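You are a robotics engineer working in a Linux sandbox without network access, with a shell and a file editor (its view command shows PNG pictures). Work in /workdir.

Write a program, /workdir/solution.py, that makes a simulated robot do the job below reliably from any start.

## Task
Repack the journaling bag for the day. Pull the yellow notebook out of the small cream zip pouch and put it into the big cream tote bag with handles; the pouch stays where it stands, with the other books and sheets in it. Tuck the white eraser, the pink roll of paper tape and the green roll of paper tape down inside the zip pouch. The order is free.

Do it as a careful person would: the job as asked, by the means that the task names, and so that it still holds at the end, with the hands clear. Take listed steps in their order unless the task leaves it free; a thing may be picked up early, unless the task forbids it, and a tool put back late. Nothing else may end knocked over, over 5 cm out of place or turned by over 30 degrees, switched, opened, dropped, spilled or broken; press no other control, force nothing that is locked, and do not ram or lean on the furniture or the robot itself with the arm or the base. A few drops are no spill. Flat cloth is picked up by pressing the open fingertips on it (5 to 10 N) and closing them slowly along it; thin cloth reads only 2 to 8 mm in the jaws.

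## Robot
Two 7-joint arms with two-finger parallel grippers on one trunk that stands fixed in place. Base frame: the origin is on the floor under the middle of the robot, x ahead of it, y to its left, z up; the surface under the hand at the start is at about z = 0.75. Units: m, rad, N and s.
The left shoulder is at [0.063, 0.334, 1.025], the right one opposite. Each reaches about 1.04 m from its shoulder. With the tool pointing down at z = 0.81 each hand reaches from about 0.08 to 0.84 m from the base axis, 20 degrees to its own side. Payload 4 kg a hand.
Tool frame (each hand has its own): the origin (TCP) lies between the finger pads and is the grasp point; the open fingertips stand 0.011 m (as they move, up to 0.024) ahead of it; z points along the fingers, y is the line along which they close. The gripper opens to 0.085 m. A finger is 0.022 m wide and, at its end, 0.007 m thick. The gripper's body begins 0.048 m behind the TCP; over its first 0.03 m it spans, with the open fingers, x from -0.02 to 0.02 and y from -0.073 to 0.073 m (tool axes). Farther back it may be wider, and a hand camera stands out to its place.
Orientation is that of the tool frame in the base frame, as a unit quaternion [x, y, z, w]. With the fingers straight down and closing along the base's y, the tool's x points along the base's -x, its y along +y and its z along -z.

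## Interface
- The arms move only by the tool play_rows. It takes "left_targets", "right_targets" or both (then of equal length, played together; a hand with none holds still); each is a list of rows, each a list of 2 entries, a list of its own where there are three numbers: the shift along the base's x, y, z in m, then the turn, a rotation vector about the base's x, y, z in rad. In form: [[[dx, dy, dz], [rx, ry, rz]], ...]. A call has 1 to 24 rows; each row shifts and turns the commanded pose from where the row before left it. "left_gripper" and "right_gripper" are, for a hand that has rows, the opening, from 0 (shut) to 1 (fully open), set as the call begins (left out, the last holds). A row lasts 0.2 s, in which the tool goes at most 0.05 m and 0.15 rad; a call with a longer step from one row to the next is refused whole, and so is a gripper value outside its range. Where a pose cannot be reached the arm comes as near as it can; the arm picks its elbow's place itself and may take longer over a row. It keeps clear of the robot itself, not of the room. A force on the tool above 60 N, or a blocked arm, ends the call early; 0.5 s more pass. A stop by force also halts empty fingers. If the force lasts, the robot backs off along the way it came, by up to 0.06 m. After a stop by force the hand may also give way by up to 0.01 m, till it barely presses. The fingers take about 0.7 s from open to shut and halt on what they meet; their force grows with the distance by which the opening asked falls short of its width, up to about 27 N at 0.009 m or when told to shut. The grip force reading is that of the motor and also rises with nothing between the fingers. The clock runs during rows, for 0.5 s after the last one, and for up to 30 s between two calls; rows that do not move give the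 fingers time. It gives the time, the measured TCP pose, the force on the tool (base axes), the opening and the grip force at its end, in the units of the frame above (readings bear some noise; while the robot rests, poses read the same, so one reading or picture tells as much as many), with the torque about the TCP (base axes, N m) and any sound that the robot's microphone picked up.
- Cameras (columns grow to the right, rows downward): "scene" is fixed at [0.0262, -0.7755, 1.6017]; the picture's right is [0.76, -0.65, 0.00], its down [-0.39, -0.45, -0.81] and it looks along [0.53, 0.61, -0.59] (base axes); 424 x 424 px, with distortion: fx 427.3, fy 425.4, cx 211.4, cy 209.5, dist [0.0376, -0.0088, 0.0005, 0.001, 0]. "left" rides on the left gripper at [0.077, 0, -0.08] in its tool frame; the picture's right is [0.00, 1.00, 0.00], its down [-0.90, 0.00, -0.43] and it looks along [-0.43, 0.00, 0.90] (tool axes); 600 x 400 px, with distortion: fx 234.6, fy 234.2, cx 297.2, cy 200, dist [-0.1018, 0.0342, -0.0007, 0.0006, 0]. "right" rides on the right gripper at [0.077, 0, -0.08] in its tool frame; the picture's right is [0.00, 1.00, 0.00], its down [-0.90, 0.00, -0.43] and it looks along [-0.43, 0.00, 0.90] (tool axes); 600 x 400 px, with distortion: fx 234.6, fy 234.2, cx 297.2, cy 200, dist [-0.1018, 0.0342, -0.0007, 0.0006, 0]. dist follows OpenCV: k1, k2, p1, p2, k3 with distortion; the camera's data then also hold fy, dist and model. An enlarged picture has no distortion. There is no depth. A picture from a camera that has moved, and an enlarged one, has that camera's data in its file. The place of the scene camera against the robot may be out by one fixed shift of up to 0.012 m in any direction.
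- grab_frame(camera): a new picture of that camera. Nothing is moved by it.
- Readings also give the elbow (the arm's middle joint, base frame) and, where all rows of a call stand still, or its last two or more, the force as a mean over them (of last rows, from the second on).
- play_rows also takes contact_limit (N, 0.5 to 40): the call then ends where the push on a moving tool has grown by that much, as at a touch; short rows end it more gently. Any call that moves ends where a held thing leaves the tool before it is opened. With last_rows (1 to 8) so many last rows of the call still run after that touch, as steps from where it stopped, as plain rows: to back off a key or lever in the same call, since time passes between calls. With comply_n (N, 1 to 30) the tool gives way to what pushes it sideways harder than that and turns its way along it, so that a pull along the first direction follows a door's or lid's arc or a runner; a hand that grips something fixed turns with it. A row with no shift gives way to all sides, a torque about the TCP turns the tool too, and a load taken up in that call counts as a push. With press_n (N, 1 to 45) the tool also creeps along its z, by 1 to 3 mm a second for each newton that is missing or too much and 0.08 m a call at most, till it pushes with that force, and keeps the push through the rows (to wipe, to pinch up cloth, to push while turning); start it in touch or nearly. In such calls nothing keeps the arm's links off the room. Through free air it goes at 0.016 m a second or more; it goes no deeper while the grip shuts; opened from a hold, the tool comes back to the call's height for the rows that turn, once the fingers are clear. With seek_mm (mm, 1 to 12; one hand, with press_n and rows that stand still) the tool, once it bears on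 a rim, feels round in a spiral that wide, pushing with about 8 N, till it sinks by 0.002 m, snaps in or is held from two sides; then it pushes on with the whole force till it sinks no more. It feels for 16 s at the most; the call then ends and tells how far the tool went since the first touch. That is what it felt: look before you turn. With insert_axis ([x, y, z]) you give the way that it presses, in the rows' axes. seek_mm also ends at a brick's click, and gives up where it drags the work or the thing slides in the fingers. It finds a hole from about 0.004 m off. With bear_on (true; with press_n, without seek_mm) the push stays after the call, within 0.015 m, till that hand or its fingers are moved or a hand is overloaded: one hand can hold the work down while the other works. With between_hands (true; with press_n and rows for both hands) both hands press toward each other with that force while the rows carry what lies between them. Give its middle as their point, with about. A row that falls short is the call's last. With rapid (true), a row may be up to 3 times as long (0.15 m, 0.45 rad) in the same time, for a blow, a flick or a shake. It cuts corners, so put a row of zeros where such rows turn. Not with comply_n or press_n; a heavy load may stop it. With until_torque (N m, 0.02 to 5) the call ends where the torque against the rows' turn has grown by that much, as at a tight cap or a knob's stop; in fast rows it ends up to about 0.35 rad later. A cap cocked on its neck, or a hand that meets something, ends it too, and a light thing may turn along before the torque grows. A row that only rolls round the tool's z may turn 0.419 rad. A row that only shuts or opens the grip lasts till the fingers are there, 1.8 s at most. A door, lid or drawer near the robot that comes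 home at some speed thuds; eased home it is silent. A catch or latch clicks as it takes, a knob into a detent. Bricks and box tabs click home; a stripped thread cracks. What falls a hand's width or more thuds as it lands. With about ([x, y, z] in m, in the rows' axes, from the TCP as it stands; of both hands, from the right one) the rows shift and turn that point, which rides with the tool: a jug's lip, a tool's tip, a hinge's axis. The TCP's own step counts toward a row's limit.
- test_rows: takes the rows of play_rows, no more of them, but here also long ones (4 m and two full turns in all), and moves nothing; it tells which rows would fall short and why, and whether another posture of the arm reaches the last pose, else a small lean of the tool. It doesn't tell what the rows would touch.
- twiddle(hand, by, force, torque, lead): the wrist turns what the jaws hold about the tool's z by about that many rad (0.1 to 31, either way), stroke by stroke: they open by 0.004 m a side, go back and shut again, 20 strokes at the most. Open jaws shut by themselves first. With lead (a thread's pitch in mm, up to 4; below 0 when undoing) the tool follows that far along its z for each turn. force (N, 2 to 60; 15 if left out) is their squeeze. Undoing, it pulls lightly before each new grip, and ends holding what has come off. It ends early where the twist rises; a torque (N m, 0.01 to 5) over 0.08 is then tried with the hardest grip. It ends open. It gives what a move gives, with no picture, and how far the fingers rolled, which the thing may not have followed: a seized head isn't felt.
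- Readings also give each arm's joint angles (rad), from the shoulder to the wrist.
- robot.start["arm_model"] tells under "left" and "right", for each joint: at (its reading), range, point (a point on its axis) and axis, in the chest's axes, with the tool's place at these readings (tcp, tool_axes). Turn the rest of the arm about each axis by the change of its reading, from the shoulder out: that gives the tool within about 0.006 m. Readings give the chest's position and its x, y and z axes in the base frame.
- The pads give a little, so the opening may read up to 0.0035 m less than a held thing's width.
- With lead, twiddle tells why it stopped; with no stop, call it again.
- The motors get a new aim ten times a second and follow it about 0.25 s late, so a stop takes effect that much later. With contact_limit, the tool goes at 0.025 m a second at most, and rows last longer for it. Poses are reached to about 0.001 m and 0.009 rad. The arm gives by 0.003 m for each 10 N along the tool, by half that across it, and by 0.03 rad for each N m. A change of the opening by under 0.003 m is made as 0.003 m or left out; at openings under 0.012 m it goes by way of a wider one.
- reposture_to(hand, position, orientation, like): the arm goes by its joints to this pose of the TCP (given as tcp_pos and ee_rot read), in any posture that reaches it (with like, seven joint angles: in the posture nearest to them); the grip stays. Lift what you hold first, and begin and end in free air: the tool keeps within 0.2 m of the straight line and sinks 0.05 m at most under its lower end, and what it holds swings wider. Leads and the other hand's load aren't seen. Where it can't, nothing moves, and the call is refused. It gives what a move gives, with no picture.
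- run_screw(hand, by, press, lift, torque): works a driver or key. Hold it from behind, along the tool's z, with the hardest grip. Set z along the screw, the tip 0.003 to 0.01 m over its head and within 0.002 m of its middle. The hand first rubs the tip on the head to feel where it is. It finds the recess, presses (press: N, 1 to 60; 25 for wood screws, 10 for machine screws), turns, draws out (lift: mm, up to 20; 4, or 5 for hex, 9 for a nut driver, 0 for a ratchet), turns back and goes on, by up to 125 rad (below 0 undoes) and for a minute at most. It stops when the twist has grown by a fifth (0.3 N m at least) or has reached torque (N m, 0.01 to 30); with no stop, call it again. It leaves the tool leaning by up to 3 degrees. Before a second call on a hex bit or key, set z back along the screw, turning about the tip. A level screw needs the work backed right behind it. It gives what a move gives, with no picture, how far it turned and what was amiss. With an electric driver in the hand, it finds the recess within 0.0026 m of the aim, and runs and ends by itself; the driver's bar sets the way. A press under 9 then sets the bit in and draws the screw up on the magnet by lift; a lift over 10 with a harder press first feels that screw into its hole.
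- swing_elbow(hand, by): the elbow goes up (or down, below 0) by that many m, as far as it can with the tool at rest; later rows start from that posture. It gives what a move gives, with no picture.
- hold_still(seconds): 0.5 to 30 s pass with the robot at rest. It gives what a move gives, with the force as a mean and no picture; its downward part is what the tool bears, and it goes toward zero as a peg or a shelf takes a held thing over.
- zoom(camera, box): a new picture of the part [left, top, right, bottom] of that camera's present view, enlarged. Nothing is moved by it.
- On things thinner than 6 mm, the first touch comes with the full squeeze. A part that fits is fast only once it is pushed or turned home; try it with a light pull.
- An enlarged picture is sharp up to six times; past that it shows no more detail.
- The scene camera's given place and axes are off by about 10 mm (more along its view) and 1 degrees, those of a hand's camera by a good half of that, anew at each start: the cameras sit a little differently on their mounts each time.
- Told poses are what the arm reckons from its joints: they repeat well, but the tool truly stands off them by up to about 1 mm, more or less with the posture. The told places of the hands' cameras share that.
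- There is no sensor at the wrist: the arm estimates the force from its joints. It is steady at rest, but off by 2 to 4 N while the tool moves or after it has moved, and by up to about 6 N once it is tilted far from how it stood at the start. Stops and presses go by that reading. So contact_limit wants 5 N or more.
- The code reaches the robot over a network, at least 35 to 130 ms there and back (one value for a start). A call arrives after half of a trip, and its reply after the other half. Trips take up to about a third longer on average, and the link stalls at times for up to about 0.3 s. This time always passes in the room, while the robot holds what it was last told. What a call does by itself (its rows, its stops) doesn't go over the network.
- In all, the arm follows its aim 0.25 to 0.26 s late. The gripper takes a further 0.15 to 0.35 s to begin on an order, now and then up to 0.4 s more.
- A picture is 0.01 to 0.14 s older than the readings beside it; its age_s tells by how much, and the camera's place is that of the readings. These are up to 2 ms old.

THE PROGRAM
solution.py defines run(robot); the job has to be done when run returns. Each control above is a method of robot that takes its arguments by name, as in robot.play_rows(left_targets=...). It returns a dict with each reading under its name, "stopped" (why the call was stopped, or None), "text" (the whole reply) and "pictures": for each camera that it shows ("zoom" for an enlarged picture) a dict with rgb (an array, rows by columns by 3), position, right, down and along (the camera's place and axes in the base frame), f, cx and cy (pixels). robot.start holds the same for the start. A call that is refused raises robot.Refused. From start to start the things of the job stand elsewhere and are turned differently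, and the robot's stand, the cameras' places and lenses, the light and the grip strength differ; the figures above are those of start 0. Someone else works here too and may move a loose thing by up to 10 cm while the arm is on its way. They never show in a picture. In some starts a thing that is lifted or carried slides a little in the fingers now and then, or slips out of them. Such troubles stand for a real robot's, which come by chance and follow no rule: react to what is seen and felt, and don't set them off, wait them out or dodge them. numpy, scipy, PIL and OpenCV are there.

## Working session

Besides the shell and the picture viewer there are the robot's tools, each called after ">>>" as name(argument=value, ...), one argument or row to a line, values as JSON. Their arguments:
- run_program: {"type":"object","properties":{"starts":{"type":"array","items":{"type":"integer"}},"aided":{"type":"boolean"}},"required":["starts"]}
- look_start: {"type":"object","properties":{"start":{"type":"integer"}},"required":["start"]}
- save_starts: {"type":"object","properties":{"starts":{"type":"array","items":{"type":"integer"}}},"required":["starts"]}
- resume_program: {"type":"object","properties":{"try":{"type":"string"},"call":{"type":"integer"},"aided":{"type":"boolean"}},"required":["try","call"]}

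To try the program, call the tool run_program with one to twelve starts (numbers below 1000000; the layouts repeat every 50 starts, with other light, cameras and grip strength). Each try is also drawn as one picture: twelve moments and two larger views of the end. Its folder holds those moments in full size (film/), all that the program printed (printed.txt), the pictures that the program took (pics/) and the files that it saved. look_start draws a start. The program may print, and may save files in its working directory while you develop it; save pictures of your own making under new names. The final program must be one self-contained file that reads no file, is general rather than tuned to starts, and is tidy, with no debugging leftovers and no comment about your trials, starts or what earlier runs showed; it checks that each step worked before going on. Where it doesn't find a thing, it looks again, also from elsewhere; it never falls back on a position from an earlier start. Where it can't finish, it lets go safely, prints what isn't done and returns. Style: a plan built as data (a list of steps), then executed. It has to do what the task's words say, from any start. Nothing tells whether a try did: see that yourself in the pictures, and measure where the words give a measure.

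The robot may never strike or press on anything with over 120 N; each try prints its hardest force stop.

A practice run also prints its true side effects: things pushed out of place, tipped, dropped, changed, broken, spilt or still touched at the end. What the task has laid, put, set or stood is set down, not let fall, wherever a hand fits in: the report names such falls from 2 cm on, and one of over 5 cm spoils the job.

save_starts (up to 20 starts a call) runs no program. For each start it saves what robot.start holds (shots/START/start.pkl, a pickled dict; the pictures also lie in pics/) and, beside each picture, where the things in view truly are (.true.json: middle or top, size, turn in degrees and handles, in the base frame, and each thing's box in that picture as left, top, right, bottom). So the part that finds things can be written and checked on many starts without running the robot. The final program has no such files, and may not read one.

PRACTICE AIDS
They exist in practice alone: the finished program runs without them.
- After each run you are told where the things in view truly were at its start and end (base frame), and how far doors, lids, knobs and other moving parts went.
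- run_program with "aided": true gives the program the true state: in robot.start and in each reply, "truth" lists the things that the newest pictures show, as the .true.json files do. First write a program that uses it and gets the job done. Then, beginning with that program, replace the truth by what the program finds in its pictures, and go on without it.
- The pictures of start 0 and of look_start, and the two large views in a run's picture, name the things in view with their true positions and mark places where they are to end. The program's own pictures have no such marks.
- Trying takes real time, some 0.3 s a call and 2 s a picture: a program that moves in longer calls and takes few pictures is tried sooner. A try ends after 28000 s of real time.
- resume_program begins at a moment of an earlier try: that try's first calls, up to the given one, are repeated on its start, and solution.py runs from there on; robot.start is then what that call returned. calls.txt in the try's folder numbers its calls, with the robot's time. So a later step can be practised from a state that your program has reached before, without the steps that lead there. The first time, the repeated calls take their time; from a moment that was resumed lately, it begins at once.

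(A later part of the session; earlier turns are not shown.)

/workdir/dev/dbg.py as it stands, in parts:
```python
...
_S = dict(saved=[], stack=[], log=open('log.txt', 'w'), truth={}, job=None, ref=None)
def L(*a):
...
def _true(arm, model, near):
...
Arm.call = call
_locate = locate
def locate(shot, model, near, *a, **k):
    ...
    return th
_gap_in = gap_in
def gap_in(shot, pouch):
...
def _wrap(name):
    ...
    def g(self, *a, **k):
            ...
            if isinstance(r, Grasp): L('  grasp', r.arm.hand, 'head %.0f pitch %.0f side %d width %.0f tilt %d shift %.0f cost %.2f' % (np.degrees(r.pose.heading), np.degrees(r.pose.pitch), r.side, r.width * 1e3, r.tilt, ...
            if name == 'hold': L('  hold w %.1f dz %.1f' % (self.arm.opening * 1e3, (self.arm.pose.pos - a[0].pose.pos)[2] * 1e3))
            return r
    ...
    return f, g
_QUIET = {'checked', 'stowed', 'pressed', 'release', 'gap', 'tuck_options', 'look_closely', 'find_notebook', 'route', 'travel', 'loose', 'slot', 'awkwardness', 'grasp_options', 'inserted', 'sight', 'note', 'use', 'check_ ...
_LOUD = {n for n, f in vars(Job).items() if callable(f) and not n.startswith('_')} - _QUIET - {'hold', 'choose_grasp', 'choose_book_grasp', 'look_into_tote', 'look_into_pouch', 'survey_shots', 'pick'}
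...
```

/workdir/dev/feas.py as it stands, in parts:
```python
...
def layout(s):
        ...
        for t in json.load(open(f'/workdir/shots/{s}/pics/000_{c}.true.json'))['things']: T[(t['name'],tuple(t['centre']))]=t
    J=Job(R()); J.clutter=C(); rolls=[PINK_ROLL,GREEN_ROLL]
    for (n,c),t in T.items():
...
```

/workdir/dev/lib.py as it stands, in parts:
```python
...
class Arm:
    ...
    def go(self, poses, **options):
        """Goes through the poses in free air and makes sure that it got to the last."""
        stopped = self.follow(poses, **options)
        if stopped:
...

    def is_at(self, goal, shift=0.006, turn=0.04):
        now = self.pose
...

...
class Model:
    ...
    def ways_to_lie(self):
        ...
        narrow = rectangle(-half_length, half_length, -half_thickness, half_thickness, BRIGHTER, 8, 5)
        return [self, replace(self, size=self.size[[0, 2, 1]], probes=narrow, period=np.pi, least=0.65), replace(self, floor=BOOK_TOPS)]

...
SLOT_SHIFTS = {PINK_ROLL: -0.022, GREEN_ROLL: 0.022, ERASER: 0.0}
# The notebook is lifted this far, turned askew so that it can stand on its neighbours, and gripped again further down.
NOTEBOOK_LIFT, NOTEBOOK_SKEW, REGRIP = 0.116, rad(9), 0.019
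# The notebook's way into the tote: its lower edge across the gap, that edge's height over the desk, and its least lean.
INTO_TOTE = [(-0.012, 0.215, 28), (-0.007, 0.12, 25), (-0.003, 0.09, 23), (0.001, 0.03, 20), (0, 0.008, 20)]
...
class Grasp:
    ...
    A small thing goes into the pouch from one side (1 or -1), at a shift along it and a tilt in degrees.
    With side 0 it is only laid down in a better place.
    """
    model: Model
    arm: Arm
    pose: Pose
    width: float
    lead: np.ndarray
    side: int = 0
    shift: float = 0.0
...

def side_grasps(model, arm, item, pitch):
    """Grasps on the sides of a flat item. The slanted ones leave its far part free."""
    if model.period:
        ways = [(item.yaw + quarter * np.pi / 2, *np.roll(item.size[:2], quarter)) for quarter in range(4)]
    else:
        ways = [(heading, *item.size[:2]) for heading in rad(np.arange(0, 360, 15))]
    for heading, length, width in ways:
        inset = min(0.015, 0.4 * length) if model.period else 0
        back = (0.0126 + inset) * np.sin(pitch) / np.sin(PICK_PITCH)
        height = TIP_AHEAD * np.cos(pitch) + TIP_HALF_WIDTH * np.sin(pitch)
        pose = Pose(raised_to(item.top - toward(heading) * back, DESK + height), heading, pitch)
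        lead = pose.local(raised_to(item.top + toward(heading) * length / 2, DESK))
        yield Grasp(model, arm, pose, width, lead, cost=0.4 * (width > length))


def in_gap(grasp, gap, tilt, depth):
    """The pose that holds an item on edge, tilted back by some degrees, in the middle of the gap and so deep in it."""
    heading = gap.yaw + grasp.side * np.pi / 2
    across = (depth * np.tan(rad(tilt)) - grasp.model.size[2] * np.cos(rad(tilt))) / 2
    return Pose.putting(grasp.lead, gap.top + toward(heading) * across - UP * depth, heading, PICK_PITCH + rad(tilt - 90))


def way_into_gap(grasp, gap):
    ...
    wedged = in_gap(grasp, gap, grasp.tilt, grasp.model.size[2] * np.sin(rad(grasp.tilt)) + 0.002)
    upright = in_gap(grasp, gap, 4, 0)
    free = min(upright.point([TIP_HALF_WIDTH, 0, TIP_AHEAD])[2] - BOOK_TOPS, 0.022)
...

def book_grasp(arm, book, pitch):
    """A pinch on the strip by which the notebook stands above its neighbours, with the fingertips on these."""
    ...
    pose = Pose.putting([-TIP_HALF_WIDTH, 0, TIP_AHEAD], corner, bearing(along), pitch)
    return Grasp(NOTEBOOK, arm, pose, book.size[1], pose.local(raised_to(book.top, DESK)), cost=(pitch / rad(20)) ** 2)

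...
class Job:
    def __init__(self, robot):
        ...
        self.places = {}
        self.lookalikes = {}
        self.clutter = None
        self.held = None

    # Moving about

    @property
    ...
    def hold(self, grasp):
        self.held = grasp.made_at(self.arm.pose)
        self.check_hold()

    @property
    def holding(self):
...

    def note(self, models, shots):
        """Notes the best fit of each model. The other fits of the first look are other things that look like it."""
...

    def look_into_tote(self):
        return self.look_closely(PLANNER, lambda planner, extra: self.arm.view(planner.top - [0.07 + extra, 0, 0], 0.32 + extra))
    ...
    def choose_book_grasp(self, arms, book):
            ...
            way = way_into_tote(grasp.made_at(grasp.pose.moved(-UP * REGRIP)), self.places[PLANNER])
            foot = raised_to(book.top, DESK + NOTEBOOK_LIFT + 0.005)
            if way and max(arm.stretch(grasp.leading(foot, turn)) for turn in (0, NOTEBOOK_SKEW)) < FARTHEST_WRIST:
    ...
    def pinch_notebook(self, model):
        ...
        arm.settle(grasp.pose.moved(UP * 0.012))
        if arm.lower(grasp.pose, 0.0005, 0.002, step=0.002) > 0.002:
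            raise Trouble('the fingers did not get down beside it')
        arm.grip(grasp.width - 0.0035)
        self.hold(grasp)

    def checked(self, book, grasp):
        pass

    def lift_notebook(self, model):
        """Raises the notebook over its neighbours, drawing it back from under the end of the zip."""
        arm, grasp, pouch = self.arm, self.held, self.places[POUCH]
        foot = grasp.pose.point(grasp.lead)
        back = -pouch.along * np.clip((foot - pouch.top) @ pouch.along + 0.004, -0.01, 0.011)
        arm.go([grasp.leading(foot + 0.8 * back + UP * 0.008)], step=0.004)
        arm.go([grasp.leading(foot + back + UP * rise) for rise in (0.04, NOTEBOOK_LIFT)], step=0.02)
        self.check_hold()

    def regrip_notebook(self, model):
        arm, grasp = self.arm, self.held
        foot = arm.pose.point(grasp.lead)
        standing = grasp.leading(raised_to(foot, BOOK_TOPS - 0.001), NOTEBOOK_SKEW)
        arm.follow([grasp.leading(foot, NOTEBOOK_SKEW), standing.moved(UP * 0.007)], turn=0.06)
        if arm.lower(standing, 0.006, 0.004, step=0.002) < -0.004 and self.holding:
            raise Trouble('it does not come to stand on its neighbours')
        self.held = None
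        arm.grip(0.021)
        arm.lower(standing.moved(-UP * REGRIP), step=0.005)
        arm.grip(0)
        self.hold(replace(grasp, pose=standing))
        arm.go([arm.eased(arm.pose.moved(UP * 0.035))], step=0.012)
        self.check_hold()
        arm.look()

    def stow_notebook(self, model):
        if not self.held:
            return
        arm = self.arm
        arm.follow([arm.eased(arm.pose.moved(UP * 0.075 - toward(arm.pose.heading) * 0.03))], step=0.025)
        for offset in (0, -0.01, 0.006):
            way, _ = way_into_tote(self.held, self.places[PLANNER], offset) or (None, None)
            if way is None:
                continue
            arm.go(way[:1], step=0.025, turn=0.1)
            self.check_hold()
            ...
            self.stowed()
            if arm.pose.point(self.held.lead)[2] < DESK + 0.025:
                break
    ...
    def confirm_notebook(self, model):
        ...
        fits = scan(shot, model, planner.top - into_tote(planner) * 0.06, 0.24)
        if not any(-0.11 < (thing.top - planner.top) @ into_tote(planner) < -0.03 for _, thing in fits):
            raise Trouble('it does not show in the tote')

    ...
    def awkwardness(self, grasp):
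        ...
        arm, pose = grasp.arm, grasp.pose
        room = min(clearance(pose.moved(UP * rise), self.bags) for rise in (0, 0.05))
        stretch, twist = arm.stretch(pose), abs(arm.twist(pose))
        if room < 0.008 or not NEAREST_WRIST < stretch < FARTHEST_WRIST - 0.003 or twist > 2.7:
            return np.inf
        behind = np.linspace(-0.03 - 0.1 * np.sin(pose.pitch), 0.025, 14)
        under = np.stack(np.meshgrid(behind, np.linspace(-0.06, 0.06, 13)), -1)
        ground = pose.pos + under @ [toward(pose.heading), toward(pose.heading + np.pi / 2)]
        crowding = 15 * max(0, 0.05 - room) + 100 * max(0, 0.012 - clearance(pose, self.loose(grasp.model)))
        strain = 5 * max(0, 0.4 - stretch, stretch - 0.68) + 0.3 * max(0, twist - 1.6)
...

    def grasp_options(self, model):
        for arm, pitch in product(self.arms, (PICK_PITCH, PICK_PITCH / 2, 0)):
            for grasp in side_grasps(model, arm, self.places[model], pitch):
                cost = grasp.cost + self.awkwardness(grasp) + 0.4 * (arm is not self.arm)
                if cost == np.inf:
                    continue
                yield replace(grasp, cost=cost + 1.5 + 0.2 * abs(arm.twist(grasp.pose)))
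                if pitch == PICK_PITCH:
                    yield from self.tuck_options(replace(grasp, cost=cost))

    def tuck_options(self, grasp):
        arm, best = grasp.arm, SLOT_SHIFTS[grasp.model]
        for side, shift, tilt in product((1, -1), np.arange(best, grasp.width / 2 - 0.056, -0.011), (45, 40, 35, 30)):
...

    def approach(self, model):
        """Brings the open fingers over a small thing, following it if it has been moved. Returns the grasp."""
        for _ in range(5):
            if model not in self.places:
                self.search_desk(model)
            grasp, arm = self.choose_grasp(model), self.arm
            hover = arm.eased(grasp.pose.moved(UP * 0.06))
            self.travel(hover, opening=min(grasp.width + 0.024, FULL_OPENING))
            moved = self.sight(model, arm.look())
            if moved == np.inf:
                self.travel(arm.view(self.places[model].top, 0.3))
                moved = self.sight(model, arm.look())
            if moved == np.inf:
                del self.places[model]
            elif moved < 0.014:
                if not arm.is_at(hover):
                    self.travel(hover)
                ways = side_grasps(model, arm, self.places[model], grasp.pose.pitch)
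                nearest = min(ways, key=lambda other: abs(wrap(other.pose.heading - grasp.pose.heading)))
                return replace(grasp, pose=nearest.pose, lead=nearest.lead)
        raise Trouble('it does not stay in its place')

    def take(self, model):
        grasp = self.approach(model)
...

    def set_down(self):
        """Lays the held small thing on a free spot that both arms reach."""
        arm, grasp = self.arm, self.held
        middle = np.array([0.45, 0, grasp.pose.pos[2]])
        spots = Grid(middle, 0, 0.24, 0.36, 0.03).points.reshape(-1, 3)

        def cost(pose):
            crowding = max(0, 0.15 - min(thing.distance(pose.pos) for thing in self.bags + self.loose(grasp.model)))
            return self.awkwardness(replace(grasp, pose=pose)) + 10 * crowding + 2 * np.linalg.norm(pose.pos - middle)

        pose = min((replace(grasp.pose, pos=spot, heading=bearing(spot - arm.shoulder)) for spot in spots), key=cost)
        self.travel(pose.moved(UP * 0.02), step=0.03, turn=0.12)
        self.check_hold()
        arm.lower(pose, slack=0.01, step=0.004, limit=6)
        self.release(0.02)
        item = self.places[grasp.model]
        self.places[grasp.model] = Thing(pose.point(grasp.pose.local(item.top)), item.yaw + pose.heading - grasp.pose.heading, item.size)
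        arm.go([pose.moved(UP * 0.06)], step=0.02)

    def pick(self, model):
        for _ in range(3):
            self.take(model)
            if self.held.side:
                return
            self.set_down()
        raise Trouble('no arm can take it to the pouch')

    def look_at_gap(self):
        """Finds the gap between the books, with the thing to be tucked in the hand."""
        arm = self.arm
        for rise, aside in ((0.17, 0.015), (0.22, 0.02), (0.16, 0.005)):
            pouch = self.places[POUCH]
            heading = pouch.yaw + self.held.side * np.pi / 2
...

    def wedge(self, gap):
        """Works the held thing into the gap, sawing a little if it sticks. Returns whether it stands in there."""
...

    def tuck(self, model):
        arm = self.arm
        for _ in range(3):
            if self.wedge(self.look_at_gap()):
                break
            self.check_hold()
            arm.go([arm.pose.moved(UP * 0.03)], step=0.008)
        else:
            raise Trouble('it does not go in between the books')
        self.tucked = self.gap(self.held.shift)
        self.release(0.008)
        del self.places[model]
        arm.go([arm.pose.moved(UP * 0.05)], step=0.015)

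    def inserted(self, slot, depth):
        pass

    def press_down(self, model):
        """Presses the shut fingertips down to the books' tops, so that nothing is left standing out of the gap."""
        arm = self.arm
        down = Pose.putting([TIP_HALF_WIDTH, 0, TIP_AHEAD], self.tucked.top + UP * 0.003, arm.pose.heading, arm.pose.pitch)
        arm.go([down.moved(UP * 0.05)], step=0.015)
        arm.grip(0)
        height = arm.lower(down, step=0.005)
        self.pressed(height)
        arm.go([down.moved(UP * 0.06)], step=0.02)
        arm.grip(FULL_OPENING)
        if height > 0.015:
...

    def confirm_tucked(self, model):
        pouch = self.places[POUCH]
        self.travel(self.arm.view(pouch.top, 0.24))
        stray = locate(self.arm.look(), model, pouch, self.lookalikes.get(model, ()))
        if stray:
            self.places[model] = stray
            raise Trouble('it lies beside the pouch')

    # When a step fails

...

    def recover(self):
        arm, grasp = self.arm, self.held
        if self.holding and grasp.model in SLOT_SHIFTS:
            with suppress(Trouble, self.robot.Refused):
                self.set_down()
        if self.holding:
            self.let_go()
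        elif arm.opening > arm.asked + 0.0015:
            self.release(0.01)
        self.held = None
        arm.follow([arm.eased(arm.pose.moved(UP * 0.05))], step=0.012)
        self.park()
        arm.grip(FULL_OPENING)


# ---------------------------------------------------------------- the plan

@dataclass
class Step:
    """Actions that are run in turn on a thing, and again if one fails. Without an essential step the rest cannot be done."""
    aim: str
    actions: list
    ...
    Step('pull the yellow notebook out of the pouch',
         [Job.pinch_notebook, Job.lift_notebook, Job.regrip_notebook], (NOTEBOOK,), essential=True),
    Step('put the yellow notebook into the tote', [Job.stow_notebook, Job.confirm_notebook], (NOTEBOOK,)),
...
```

View /workdir/v/a.png

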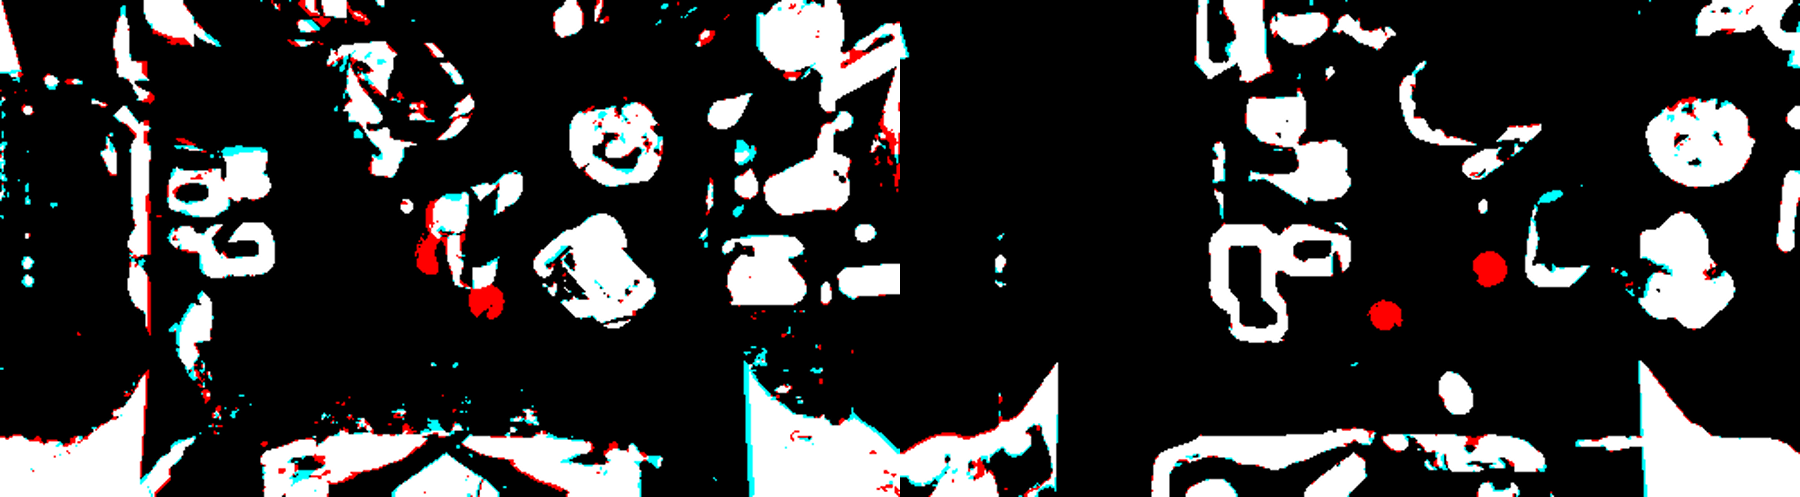

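```bash
cd /workdir/dev; sed -i 's/period=np.pi, least=0.65)/period=np.pi, least=0.72)/' find.py; python - <<'E'
def rep(a,b):
    global f
    assert f.count(a)==1,(a,f.count(a)); f=f.replace(a,b)
def span(a,b,new):
    global f
    i=f.index(a); j=f.index(b,i) if b else len(f); f=f[:i]+new+f[j:]
f=open('arm.py').read()
span("        stopped = self.follow(poses, **options)","    def is_at",'''        for way in (poses, poses[-1:]):
            stopped = self.follow(way, **options)
            if stopped:
                raise Trouble(f'the {self.hand} arm was stopped: {stopped}')
            if self.is_at(poses[-1]):
                return
            if not self.is_at(poses[-1], 0.025, 0.15):
                break
        raise Trouble(f'the {self.hand} arm fell short')

''')
open('arm.py','w').write(f)

f=open('job.py').read()
span("# The notebook is lifted this far","# The notebook's way",'''# The notebook is turned askew so that it can stand on its neighbours, and then gripped again further down.
NOTEBOOK_SKEW, REGRIP = rad(9), 0.019
''')
rep('''    With side 0 it is only laid down in a better place.
''','''    With side 0 it is only laid down flat in a better place.
''')
rep('''    model: Model
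    arm: Arm
    pose: Pose
    width: float
''','''    model: Model
    item: Thing
    arm: Arm
    pose: Pose
    width: float
''')
span("def side_grasps","def in_gap",'''def side_grasps(model, arm, item, pitch):
    """Grasps on the sides of a small thing. The slanted ones leave its far part free."""
    if item.is_round:
        ways = [(heading, *item.size[:2]) for heading in rad(np.arange(0, 360, 15))]
    else:
        quarters = (1, 3) if item.is_on_edge else range(4)
        ways = [(item.yaw + quarter * np.pi / 2, *np.roll(item.size[:2], quarter)) for quarter in quarters]
    for heading, length, width in ways:
        inset = 0 if item.is_round else min(0.015, 0.28 * length)
        back = (0.0126 + inset) * np.sin(pitch) / np.sin(PICK_PITCH)
        height = TIP_AHEAD * np.cos(pitch) + TIP_HALF_WIDTH * np.sin(pitch)
        pose = Pose(raised_to(item.top - toward(heading) * back, item.floor + height), heading, pitch)
        lead = pose.local(raised_to(item.top + toward(heading) * length / 2, item.floor))
        yield Grasp(model, item, arm, pose, width, lead, cost=0.8 * (width > length))


def tips_height(pose):
    return min(pose.point([x, 0, TIP_AHEAD])[2] for x in (-TIP_HALF_WIDTH, TIP_HALF_WIDTH))


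''')
span("    upright = in_gap(grasp, gap, 4, 0)","def book_grasp",'''    way = [wedged.moved(UP * (BOOK_TOPS + 0.004 - wedged.point(grasp.lead)[2])), wedged]
    for tilt, wanted in ((22, 0.011), (13, 0.011), (4, 0.022)):
        free = tips_height(in_gap(grasp, gap, tilt, 0)) - BOOK_TOPS
        if free > 0.008:
            way.append(in_gap(grasp, gap, tilt, min(wanted, free)))
    return way


''')
rep("return Grasp(NOTEBOOK, arm, pose,","return Grasp(NOTEBOOK, book, arm, pose,")
rep('''        self.lookalikes = {}
''','''        self.clues = {}
        self.lookalikes = {}
''')
rep('''        self.held = None

    # Moving about''','''        self.held = None
        self.detour_cost = 0.0

    # Moving about''')
span("    def note(self","    def look_into_tote",'''    def fits(self, model, shots):
        return sorted((fit for shot in shots for fit in scan(shot, model, shot.place + [0.1, 0, 0], 1.2)), key=lambda fit: -fit.score)

    def survey(self):
        """Notes the best fit of each model. The other fits are other things that look like it."""
        shots = []
        for arm in self.arms:
            own = [Shot(self.robot.start['pictures'][arm.hand], arm.mount), *self.survey_shots(arm)]
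            calibrate(own)
            shots += own
        for model in (POUCH, PLANNER, *SLOT_SHIFTS):
            fits = self.fits(model, shots)
            self.lookalikes[model] = [fit for fit in fits if fits[0].distance(fit.top) > 0.12]
            if fits:
                self.places[model] = fits[0]
            elif model not in SLOT_SHIFTS:
                raise Trouble(f'the {model.name} is not in sight')
        self.clutter = Clutter(shots, self.loose())

    def is_plausible(self, model, fit):
        if not apart(fit, self.lookalikes[model] + self.loose(model)):
            return False
        if model not in SLOT_SHIFTS:
            return True
        over_pouch = self.places[POUCH].distance(fit.top) == 0
        under = Grid(fit.top, fit.yaw, *fit.size[:2], 0.004).points
        return over_pouch == fit.is_raised and not (fit.is_on_edge and self.clutter.share(under) > 0.7)

    def spot(self, model, shot, near):
        """Notes where the shot shows a thing, if it does so near a place."""
        models = model.ways_to_lie() if model in SLOT_SHIFTS else [model]
        thing = locate(shot, models, near, lambda fit: self.is_plausible(model, fit))
        if thing:
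            self.places[model] = thing
        return thing

    def sight(self, model, shot):
        """Returns how far the shot shows a thing to be from its last place, or infinity if it is not seen."""
        before = self.places[model]
        thing = self.spot(model, shot, before.top)
        if thing is None:
            return np.inf
        turn = 0 if thing.is_round else abs(wrap(thing.yaw - before.yaw, model.period or np.pi))
        return np.linalg.norm(thing.top - before.top) + turn * model.size[0] / 2 + abs(thing.size - before.size).sum()

    def lose(self, model, clue):
        self.places.pop(model, None)
        self.clues[model] = raised_to(clue, DESK)

    def likely_spots(self, model):
        """Where a lost thing was last, and then what a new look over the whole desk suggests."""
        if model in self.clues:
            yield self.clues[model]
        self.park()
        shots = [shot for arm in self.arms for shot in self.survey_shots(arm)]
        yield from [fit.top for fit in self.fits(model, shots) if self.is_plausible(model, fit)][:2]
        yield from Clutter(shots, self.loose()).news(self.clutter)[:3]
        yield raised_to(self.places[POUCH].top, DESK)

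    def search(self, model):
        for spot in self.likely_spots(model):
            self.use(min(self.arms, key=lambda arm: np.linalg.norm(spot - arm.shoulder) - 0.2 * (arm is self.arm)))
            with suppress(Trouble):
                self.travel(self.arm.view(spot, 0.34))
            if self.spot(model, self.arm.look(), spot):
                return
        raise Lost(f'the {model.name} is nowhere to be seen')

    def look_closely(self, model, view):
        """A shot of a bag from the pose that view(place, extra height) gives, taken again if the bag has moved."""
        extra = 0.0
        for attempt in range(4):
            self.travel(view(self.places[model], extra), step=0.03, turn=0.12)
            shot = self.arm.look()
            moved = self.sight(model, shot)
            if moved < 0.025 and (not extra or attempt == 3):
                return shot
            extra = 0.1 if moved == np.inf else 0.0
        raise Trouble(f'the {model.name} is not where it was')

''')
rep("foot = raised_to(book.top, DESK + NOTEBOOK_LIFT + 0.005)","foot = raised_to(book.top, BOOK_TOPS + 0.012)")
rep("if arm.lower(grasp.pose, 0.0005, 0.002, step=0.002) > 0.002:","if arm.lower(grasp.pose, 0.001, 0.002, step=0.002) > 0.002:")
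span("    def lift_notebook","    def stow_notebook",'''    def lift_notebook(self, model):
        """Raises the notebook nearly out of its gap, drawing it back from under the end of the zip."""
        arm, grasp, pouch = self.arm, self.held, self.places[POUCH]
        foot = grasp.pose.point(grasp.lead)
        foot_back = foot - pouch.along * np.clip((foot - pouch.top) @ pouch.along + 0.004, -0.01, 0.011)
        arm.go([grasp.leading(0.2 * foot + 0.8 * foot_back + UP * 0.008)], step=0.004)
        arm.go([grasp.leading(raised_to(foot_back, z)) for z in (DESK + 0.04, BOOK_TOPS - 0.015)], step=0.02)
        self.check_hold()

    def stand_notebook(self, model):
        """Turns the notebook askew just over its neighbours, and stands it on them."""
        arm, grasp = self.arm, self.held
        sunk = grasp.leading(arm.pose.point(grasp.lead))
        upright = grasp.leading(raised_to(sunk.point(grasp.lead), BOOK_TOPS - 0.001))
        askew = grasp.leading(upright.point(grasp.lead), NOTEBOOK_SKEW)
        for rise in (0.003, 0.006, 0.01):
            clear = upright.moved(UP * rise)
            arm.follow([clear, clear, askew.moved(UP * rise), askew.moved(UP * 0.001)], step=0.012, turn=0.06)
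            if not self.holding or arm.lower(askew, 0.006, 0.004, step=0.002) > -0.004 or not self.holding:
                return
            arm.go([upright.moved(-UP * 0.005), sunk], step=0.01)
        raise Trouble('it does not come to stand on its neighbours')

    def regrip_notebook(self, model):
        arm, grasp = self.arm, self.held
        standing = grasp.leading(raised_to(arm.pose.point(grasp.lead), BOOK_TOPS - 0.001), wrap(arm.pose.heading - grasp.pose.heading))
        self.held = None
        arm.grip(0.021)
        arm.lower(standing.moved(-UP * REGRIP), step=0.005)
        arm.grip(0)
        self.hold(replace(grasp, pose=standing))
        arm.go([arm.eased(arm.pose.moved(UP * 0.035))], step=0.012)
        self.check_hold()

''')
rep('''            self.check_hold()
            arm.look()
            arm.go(way[1:2]''','''            self.check_hold()
            arm.go(way[1:2]''')
rep("if arm.pose.point(self.held.lead)[2] < DESK + 0.025:","if arm.pose.point(self.held.lead)[2] < DESK + 0.032:")
rep("for _, thing in fits):\n            raise Trouble('it does not show in the tote')","for thing in fits):\n            raise Trouble('it does not show in the tote')")
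rep('''        room = min(clearance(pose.moved(UP * rise), self.bags) for rise in (0, 0.05))
''','''        pouch, tote = self.bags
        on_books = pose.pos[2] > BOOK_TOPS
        room = min(clearance(pose.moved(UP * rise), [tote] if on_books else [pouch, tote]) for rise in (0, 0.05))
''')
rep('''        if room < 0.008 or not NEAREST_WRIST < stretch < FARTHEST_WRIST - 0.003 or twist > 2.7:
            return np.inf
''','''        if room < 0 or not NEAREST_WRIST < stretch < FARTHEST_WRIST - 0.003 or twist > 2.7:
            return np.inf
        if on_books:
            return 6 * abs(toward(pose.heading) @ pouch.along) + pose.pitch
''')
rep("crowding = 15 * max(0, 0.05 - room) + 100 * max(0, 0.012 - clearance(pose, self.loose(grasp.model)))",
    "crowding = 15 * max(0, 0.05 - room) + 100 * max(0, 0.012 - min(room, clearance(pose, self.loose(grasp.model))))")
span("    def grasp_options","    def tuck_options",'''    def grasp_options(self, model):
        item = self.places[model]
        for arm, pitch in product(self.arms, (PICK_PITCH, PICK_PITCH / 2, 0)):
            for grasp in side_grasps(model, arm, item, pitch):
                cost = self.awkwardness(grasp) + 0.4 * (arm is not self.arm)
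                if cost == np.inf:
                    continue
                yield replace(grasp, cost=cost + grasp.cost / 4 + self.detour_cost + 0.2 * abs(arm.twist(grasp.pose)))
                if pitch == PICK_PITCH and not item.is_on_edge and not item.is_raised:
                    yield from self.tuck_options(replace(grasp, cost=cost + grasp.cost))

''')
span("    def approach","    def take",'''    def approach(self, model):
        """Brings the open fingers over a small thing, following it if it has been moved. Returns the grasp."""
        for _ in range(5):
            if model not in self.places:
                self.search(model)
            grasp, arm = self.choose_grasp(model), self.arm
            hover = arm.eased(grasp.pose.moved(UP * 0.06))
            self.travel(hover, opening=min(grasp.width + 0.024, FULL_OPENING))
            moved = self.sight(model, arm.look())
            if moved == np.inf:
                self.travel(arm.view(grasp.item.top, 0.3))
                moved = self.sight(model, arm.look())
            if moved == np.inf:
                self.lose(model, grasp.item.top)
            elif moved < 0.014:
                if not arm.is_at(hover):
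                    self.travel(hover)
                ways = side_grasps(model, arm, self.places[model], grasp.pose.pitch)
                nearest = min(ways, key=lambda other: abs(wrap(other.pose.heading - grasp.pose.heading)))
                return replace(grasp, item=nearest.item, pose=nearest.pose, lead=nearest.lead)
        raise Trouble('it does not stay in its place')

''')
rep('''        self.hold(grasp)
        arm.look()
''','''        self.hold(grasp)
''')
span("    def set_down","    def look_at_gap",'''    def set_down(self):
        """Lays the held small thing on a free spot that both arms reach. One that was on edge is tipped over there."""
        arm, grasp = self.arm, self.held
        model, item, pitch = grasp.model, grasp.item, grasp.pose.pitch
        if item.is_on_edge:
            pitch += rad(55 if pitch < rad(10) else -55)
        level = Pose(np.zeros(3), 0, pitch)
        middle = np.array([0.45, 0, DESK - min(tips_height(level), level.point(grasp.lead)[2])])

        def cost(pose):
            crowding = max(0, 0.15 - min(thing.distance(pose.pos) for thing in self.bags + self.loose(model)))
            return self.awkwardness(replace(grasp, pose=pose)) + 10 * crowding + 2 * np.linalg.norm(pose.pos - middle)

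        spots = Grid(middle, 0, 0.24, 0.36, 0.03).points.reshape(-1, 3)
        pose = min((Pose(spot, bearing(spot - arm.shoulder), pitch) for spot in spots), key=cost)
        self.travel(pose.moved(UP * 0.025), step=0.03, turn=0.12)
        self.check_hold()
        arm.lower(pose, slack=0.015, step=0.004, limit=6)
        self.release(0.02)
        top = raised_to(pose.point(grasp.pose.local(item.top)), model.level)
        self.places[model] = Thing(top, item.yaw + pose.heading - grasp.pose.heading, model.size)
        arm.go([pose.moved(UP * 0.06)], step=0.02)

    def pick(self, model):
        for self.detour_cost in (2, 5, 20):
            self.take(model)
            if self.held.side:
                return
            self.set_down()
        raise Trouble('no arm can take it to the pouch')

''')
span("    def wedge","    def inserted",'''    def tuck(self, model):
        """Works the held thing into the gap, sawing a little if it sticks, and leaves it standing there."""
        arm, grasp = self.arm, self.held
        gap = self.look_at_gap()
        over, wedged, *upright = way_into_gap(grasp, gap)
        arm.go([arm.eased(over.moved(UP * 0.03), grasp.lead), over], step=0.02, turn=0.1)
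        arm.settle(over)
        unloaded = arm.read('wrist_force')[2]
        for stroke in (0, 0.004, -0.004):
            arm.follow([wedged.moved(gap.along * stroke)], step=0.003, contact_limit=7)
            self.inserted(gap, BOOK_TOPS - arm.pose.point(grasp.lead)[2])
            self.check_hold()
            if arm.pose.point(grasp.lead)[2] > BOOK_TOPS - 0.002 or arm.read('wrist_force')[2] > unloaded + 6:
                raise Trouble('it does not go in between the books')
            if arm.pose.pos[2] < wedged.pos[2] + 0.002:
                break
        else:
            raise Trouble('it sticks between the books')
        arm.follow(upright, step=0.003, turn=0.06, contact_limit=7)
        self.inserted(gap, BOOK_TOPS - arm.pose.point(grasp.lead)[2])
        if arm.pose.point(grasp.lead)[2] > BOOK_TOPS - 0.0065 or arm.pose.pitch > PICK_PITCH - rad(70):
            raise Trouble('it does not stand upright between the books')
        self.release(0.008)
        self.lose(model, gap.top)
        arm.follow([arm.pose.moved(UP * 0.05)], step=0.015)

''')
rep("self.tucked.top + UP * 0.003","raised_to(self.clues[model], BOOK_TOPS + 0.003)")
span("    def confirm_tucked","    # When a step fails",'''    def confirm_tucked(self, model):
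        pouch = self.places[POUCH]
        self.travel(self.arm.view(pouch.top, 0.24))
        if self.spot(model, self.arm.look(), pouch.top):
            raise Trouble('it has not gone down between the books')

''')
span("    def recover","# ---------------------------------------------------------------- the plan",'''    def recover(self):
        arm, grasp = self.arm, self.held
        if grasp and grasp.model in SLOT_SHIFTS:
            self.lose(grasp.model, arm.pose.pos)
            if self.holding:
                with suppress(Trouble, self.robot.Refused):
                    arm.go([arm.eased(arm.pose.moved(UP * 0.03))], step=0.008)
                    self.set_down()
            if self.held:
                self.lose(grasp.model, arm.pose.pos)
        if self.holding:
            self.let_go()
        elif arm.opening > arm.asked + 0.0015:
            self.release(0.01)
        self.held = None
        arm.follow([arm.eased(arm.pose.moved(UP * 0.05))], step=0.012)
        self.park()
        arm.grip(FULL_OPENING)


''')
rep("            self.lose(grasp.model, arm.pose.pos)\n            if self.holding:","            if self.holding:")
rep("[Job.pinch_notebook, Job.lift_notebook, Job.regrip_notebook]","[Job.pinch_notebook, Job.lift_notebook, Job.stand_notebook, Job.regrip_notebook]")
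open('job.py','w').write(f)

f=open('dbg.py').read()
span("_locate = locate","_gap_in = gap_in",'''_spot = Job.spot
def spot(self, model, shot, near):
    th = _spot(self, model, shot, near)
    t = _true(self.arm, model, near if th is None else th.top)
    L('  spot', model.name, None if th is None else 'at %s %s%s score %.2f moved %s' % (th.top[:2] * 1e3, 'EDGE' * bool(th.is_on_edge and model in SLOT_SHIFTS), 'RAISED' * bool(th.is_raised), th.score, (th.top - near)[:2] * 1e3), '' if t is None else ('true %s' % t['centre'] if th is None else 'err %s' % ((th.top - t['centre'])[:2] * 1e3)))
    return th
Job.spot = spot
''')
rep("'gap', 'tuck_options', ","'gap', 'tuck_options', 'spot', 'fits', 'is_plausible', 'likely_spots', 'lose', ")
rep("            if name == 'hold': L(","            if name == 'hold' and self.arm.readings.get('truth'):\n                t = _true(self.arm, self.held.model, self.arm.pose.pos)\n                if t: _S['ref'] = (self.held.pose, self.arm.pose.local(np.array(t['centre'])))\n            if name == 'hold': L(")
open('dbg.py','w').write(f)
E
sh build.sh; python -m pyflakes lib.py 2>/dev/null; sed -i 's/J=Job(R());/J=Job(R()); J.detour_cost=2;/' feas.py; python feas.py | grep -E "t0|t3|NONE"
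```

```text
 1 py -0.01 l c2.2 | p [0.56 0.3 ] n114 r-1 t35 s-33 1.5 x0 | g [0.61 0.18] n111 r-1 t35 s-33 1.9 x0 | e [ 0.51 -0.12] n21 l1 t30 s-44 1.9 x0
 8 py -0.06 l c0.6 | p [0.77 0.33] n75 l1 t40 s-33 1.0 x0 | g [ 0.64 -0.16] n254 r-1 t40 s22 1.3 x0 | e [0.32 0.01] n50 l1 t35 s-33 1.2 x0
19 py -0.06 l c0.6 | p [0.55 0.32] n222 l1 t40 s-33 0.5 x0 | g [0.69 0.21] n290 r-1 t40 s22 1.0 x0 | e [0.24 0.06] n49 l1 t35 s-33 1.2 x0
20 py -0.06 l c0.6 | p [0.45 0.2 ] n273 l1 t40 s-33 0.5 x0 | g [0.55 0.23] n394 r-1 t40 s22 0.9 x0 | e [ 0.43 -0.15] n47 l1 t35 s-33 1.2 x0
21 py -0.06 l c0.6 | p [0.5  0.43] n183 l1 t40 s-33 0.5 x0 | g [0.64 0.22] n361 r-1 t40 s22 1.0 x0 | e [0.28 0.02] n56 l1 t35 s-33 1.3 x0
30 py -0.06 l c0.6 | p [0.67 0.12] n151 r-1 t45 s-22 0.8 x0 | g [0.49 0.02] n455 r-1 t40 s22 0.8 x0 | e [ 0.52 -0.06] n47 l1 t35 s-33 1.4 x0
35 py -0.15 r c2.2 | p [0.83 0.24] n8 l0 t0 s0 2.7 x0 | g [0.62 0.16] n317 r-1 t45 s22 0.3 x0 | e [0.54 0.16] n50 r-1 t45 s0 0.4 x0
41 py -0.06 l c0.6 | p [0.49 0.22] n278 l1 t40 s-33 0.5 x0 | g [0.68 0.15] n236 r-1 t40 s22 1.0 x0 | e [0.35 0.02] n50 l1 t35 s-33 1.1 x0
46 py -0.06 l c0.6 | p [0.72 0.02] n33 r-1 t45 s-22 2.4 x0 | g [ 0.53 -0.08] n265 l1 t40 s-33 1.3 x0 | e [0.64 0.04] n7 l1 t35 s-22 3.9 x0
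```

>>> run_program(
  starts=[257,296,251,280],
  aided=true,
)

```text
start 257: the program ran to its end; ended at 292 s after 150 calls; force stops 0; side effects: none; picture: runs/035_start257/film.png
truly, at the start (base frame, m): yellow notebook middle [0.677, -0.156, 0.808], turned 82.0 degrees; canvas tote bag middle [0.968, 0.024, 0.834]; eraser middle [0.22, -0.147, 0.756], turned 96.0 degrees; canvas zip pouch middle [0.671, -0.155, 0.808]; washi tape roll middle [0.323, 0.098, 0.757], turned -54.0 degrees; washi tape roll middle [0.517, 0.294, 0.757], turned -38.0 degrees; sticker sheet middle [0.663, -0.179, 0.807], its own corners [[0.605, -0.173, 0.751], [0.72, -0.189, 0.751], [0.72, -0.185, 0.862], [0.606, -0.17, 0.862]], 10% lying open; sticker sheet middle [0.663, -0.178, 0.805], its own corners [[0.602, -0.171, 0.751], [0.723, -0.187, 0.751], [0.723, -0.185, 0.859], [0.603, -0.169, 0.859]], 10% lying open; kraft card middle [0.666, -0.182, 0.807], its own corners [[0.621, -0.177, 0.751], [0.711, -0.189, 0.751], [0.711, -0.185, 0.863], [0.622, -0.173, 0.863]], 11% lying open; grey notebook middle [0.67, -0.17, 0.802], turned 83.0 degrees; grey notebook cover middle [0.671, -0.162, 0.803], turned to -0.0 degrees (shut 0.0, open 180.0); yellow notebook cover middle [0.678, -0.149, 0.807], turned to 0.0 degrees (shut 0.0, open 180.0); zip pull middle [0.759, -0.178, 0.877], turned to -5.7 degrees (shut 0.0, open 25.0); white memo book middle [0.679, -0.14, 0.803], turned -89.0 degrees; white memo book cover middle [0.68, -0.133, 0.804], turned to -0.0 degrees (shut 0.0, open 180.0); black sticker album cover middle [0.679, -0.128, 0.8], turned to -0.0 degrees (shut 0.0, open 180.0)
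truly, at the end (base frame, m): yellow notebook middle [0.665, -0.157, 0.911], turned -96.0 degrees; canvas tote bag middle [0.968, 0.024, 0.834]; eraser middle [0.22, -0.147, 0.756], turned 96.0 degrees; canvas zip pouch middle [0.671, -0.156, 0.808]; washi tape roll middle [0.323, 0.098, 0.757], turned -54.0 degrees; washi tape roll middle [0.517, 0.294, 0.757], turned -38.0 degrees
truly, parts that move: grey notebook cover turns from 0 (shut) to 180 (open) degrees: -0 at the start, -0 to 0.1 on the way, 0.1 at the end; yellow notebook cover turns from 0 (shut) to 180 (open) degrees: 0 at the start, -0.1 to 0.1 on the way, -0 at the end; zip pull turns from 0 (shut) to 25 (open) degrees: -5.7 at the start, -5.7 to 25 on the way, 25 at the end; white memo book cover turns from 0 (shut) to 180 (open) degrees: -0 at the start, -0 to -0 on the way, -0 at the end; black sticker album cover turns from 0 (shut) to 180 (open) degrees: -0 at the start, -0 to -0 on the way, -0 at the end; pink sticker book cover turns from 0 (shut) to 180 (open) degrees: -0 at the start, -0 to -0 on the way, -0 at the end; key ring turns from 0 (shut) to 120 (open) degrees: -2.6 at the start, -27.4 to -1.3 on the way, -25.2 at the end; lobster clasp turns from 0 (shut) to 110 (open) degrees: -1.8 at the start, -13.4 to -1.8 on the way, -13.4 at the end
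pull the yellow notebook out of the pouch: the right arm was stopped: stopped in row 4 (right hand): the held thing left the tool; the commanded pose is now the measured one
pull the yellow notebook out of the pouch: the right arm was stopped: stopped in row 3 (right hand): the held thing left the tool; the commanded pose is now the measured one
pull the yellow notebook out of the pouch: the pouch is not where it was
pull the yellow notebook out of the pouch: the pouch is not where it was
pull the yellow notebook out of the pouch: the pouch is not where it was
pull the yellow notebook out of the pouch: the pouch is not where it was
NOT DONE: pull the yellow notebook out of the pouch
NOT DONE: put the yellow notebook into the tote
NOT DONE: tuck the pink roll into the pouch
NOT DONE: tuck the green roll into the pouch
NOT DONE: tuck the eraser into the pouch
NOT DONE: bring the hands clear

start 296: the program ran to its end; ended at 296 s after 129 calls; force stops 0; side effects: none; picture: runs/035_start296/film.png
truly, at the start (base frame, m): yellow notebook middle [0.677, -0.056, 0.808], turned 82.0 degrees; canvas tote bag middle [0.968, 0.124, 0.834]; eraser middle [0.644, 0.039, 0.756], turned 165.0 degrees; canvas zip pouch middle [0.671, -0.055, 0.808]; washi tape roll middle [0.528, -0.081, 0.757], turned -37.0 degrees; washi tape roll middle [0.72, 0.018, 0.757], turned 84.0 degrees
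truly, at the end (base frame, m): yellow notebook middle [0.916, 0.136, 0.808], turned -180.0 degrees; canvas tote bag middle [0.967, 0.124, 0.835]; eraser middle [0.65, -0.049, 0.803], turned -6.0 degrees; canvas zip pouch middle [0.671, -0.055, 0.808]; washi tape roll middle [0.634, -0.05, 0.771], turned -7.0 degrees; washi tape roll middle [0.678, -0.055, 0.771], turned 173.0 degrees
truly, parts that move: flowered planner strap turns from 0 (shut) to 90 (open) degrees: -0 at the start, -0 to -0 on the way, -0 at the end; pink sticker book cover turns from 0 (shut) to 180 (open) degrees: -0 at the start, -0 to -0 on the way, -0 at the end; zip pull turns from 0 (shut) to 25 (open) degrees: -5.7 at the start, -5.7 to 25 on the way, 25 at the end; key ring turns from 0 (shut) to 120 (open) degrees: -2.6 at the start, -30.5 to -1.6 on the way, -20.7 at the end; lobster clasp turns from 0 (shut) to 110 (open) degrees: -1.8 at the start, -17.5 to -1.8 on the way, -9.4 at the end; grey notebook cover turns from 0 (shut) to 180 (open) degrees: -0 at the start, -0 to -0 on the way, -0 at the end; yellow notebook cover turns from 0 (shut) to 180 (open) degrees: 0 at the start, 0 to 0 on the way, -0 at the end; flowered planner cover turns from 0 (shut) to 180 (open) degrees: 0 at the start, 0 to 0 on the way, 0 at the end

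start 251: the program ran to its end; ended at 389 s after 185 calls; force stops 0; side effects: none; picture: runs/035_start251/film.png
truly, at the start (base frame, m): yellow notebook middle [0.727, -0.006, 0.808], turned 82.0 degrees; canvas tote bag middle [1.018, 0.174, 0.834]; eraser middle [0.506, -0.125, 0.756], turned -146.0 degrees; canvas zip pouch middle [0.721, -0.005, 0.808]; washi tape roll middle [0.61, 0.179, 0.757], turned -88.0 degrees; washi tape roll middle [0.555, 0.297, 0.757], turned -151.0 degrees
truly, at the end (base frame, m): yellow notebook middle [0.967, 0.186, 0.808], turned -180.0 degrees; canvas tote bag middle [1.017, 0.174, 0.834]; eraser middle [0.426, -0.023, 0.756], turned -139.0 degrees; canvas zip pouch middle [0.721, -0.005, 0.808]
truly, parts that move: zip pull turns from 0 (shut) to 25 (open) degrees: -5.7 at the start, -5.7 to 25 on the way, 25 at the end; white memo book cover turns from 0 (shut) to 180 (open) degrees: -0 at the start, -0 to -0 on the way, -0 at the end; black sticker album cover turns from 0 (shut) to 180 (open) degrees: -0 at the start, -0 to -0 on the way, -0 at the end; yellow notebook cover turns from 0 (shut) to 180 (open) degrees: 0 at the start, 0 to 0 on the way, -0 at the end; pink sticker book cover turns from 0 (shut) to 180 (open) degrees: -0 at the start, -0 to -0 on the way, -0 at the end; key ring turns from 0 (shut) to 120 (open) degrees: -2.6 at the start, -30.6 to -1.2 on the way, -23.7 at the end; lobster clasp turns from 0 (shut) to 110 (open) degrees: -1.8 at the start, -16.8 to -1.8 on the way, -12.3 at the end; flowered planner strap turns from 0 (shut) to 90 (open) degrees: -0 at the start, -0 to -0 on the way, -0 at the end
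tuck the eraser into the pouch: the left arm was stopped: stopped in row 4 (left hand): the held thing left the tool; the commanded pose is now the measured one
tuck the eraser into the pouch: the eraser is nowhere to be seen
NOT DONE: tuck the eraser into the pouch

start 280: the program ran to its end; ended at 349 s after 165 calls; force stops 0; side effects: none; picture: runs/035_start280/film.png
truly, at the start (base frame, m): yellow notebook middle [0.677, -0.056, 0.808], turned 82.0 degrees; canvas tote bag middle [0.968, 0.124, 0.834]; eraser middle [0.515, -0.059, 0.756], turned -137.0 degrees; canvas zip pouch middle [0.671, -0.055, 0.808]; washi tape roll middle [0.491, 0.02, 0.757], turned 84.0 degrees; washi tape roll middle [0.673, 0.116, 0.757], turned 147.0 degrees
truly, at the end (base frame, m): yellow notebook middle [0.916, 0.136, 0.808], turned -180.0 degrees; canvas tote bag middle [0.967, 0.124, 0.834]; canvas zip pouch middle [0.671, -0.055, 0.808]
truly, parts that move: flowered planner strap turns from 0 (shut) to 90 (open) degrees: -0 at the start, -0 to -0 on the way, -0 at the end; pink sticker book cover turns from 0 (shut) to 180 (open) degrees: -0 at the start, -0 to -0 on the way, -0 at the end; zip pull turns from 0 (shut) to 25 (open) degrees: -5.7 at the start, -5.7 to 25 on the way, 25 at the end; key ring turns from 0 (shut) to 120 (open) degrees: -2.6 at the start, -29.7 to -2.2 on the way, -21.3 at the end; lobster clasp turns from 0 (shut) to 110 (open) degrees: -1.8 at the start, -15 to -1.8 on the way, -10.9 at the end; grey notebook cover turns from 0 (shut) to 180 (open) degrees: -0 at the start, -0 to -0 on the way, 0 at the end; yellow notebook cover turns from 0 (shut) to 180 (open) degrees: 0 at the start, -0.1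 to 0 on the way, -0 at the end; flowered planner cover turns from 0 (shut) to 180 (open) degrees: 0 at the start, 0 to 0 on the way, 0 at the end
pull the yellow notebook out of the pouch: the left arm was stopped: stopped in row 3 (left hand): the held thing left the tool; the commanded pose is now the measured one
tuck the green roll into the pouch: the right arm was stopped: stopped in row 16 (right hand): the held thing left the tool; the commanded pose is now the measured one
```

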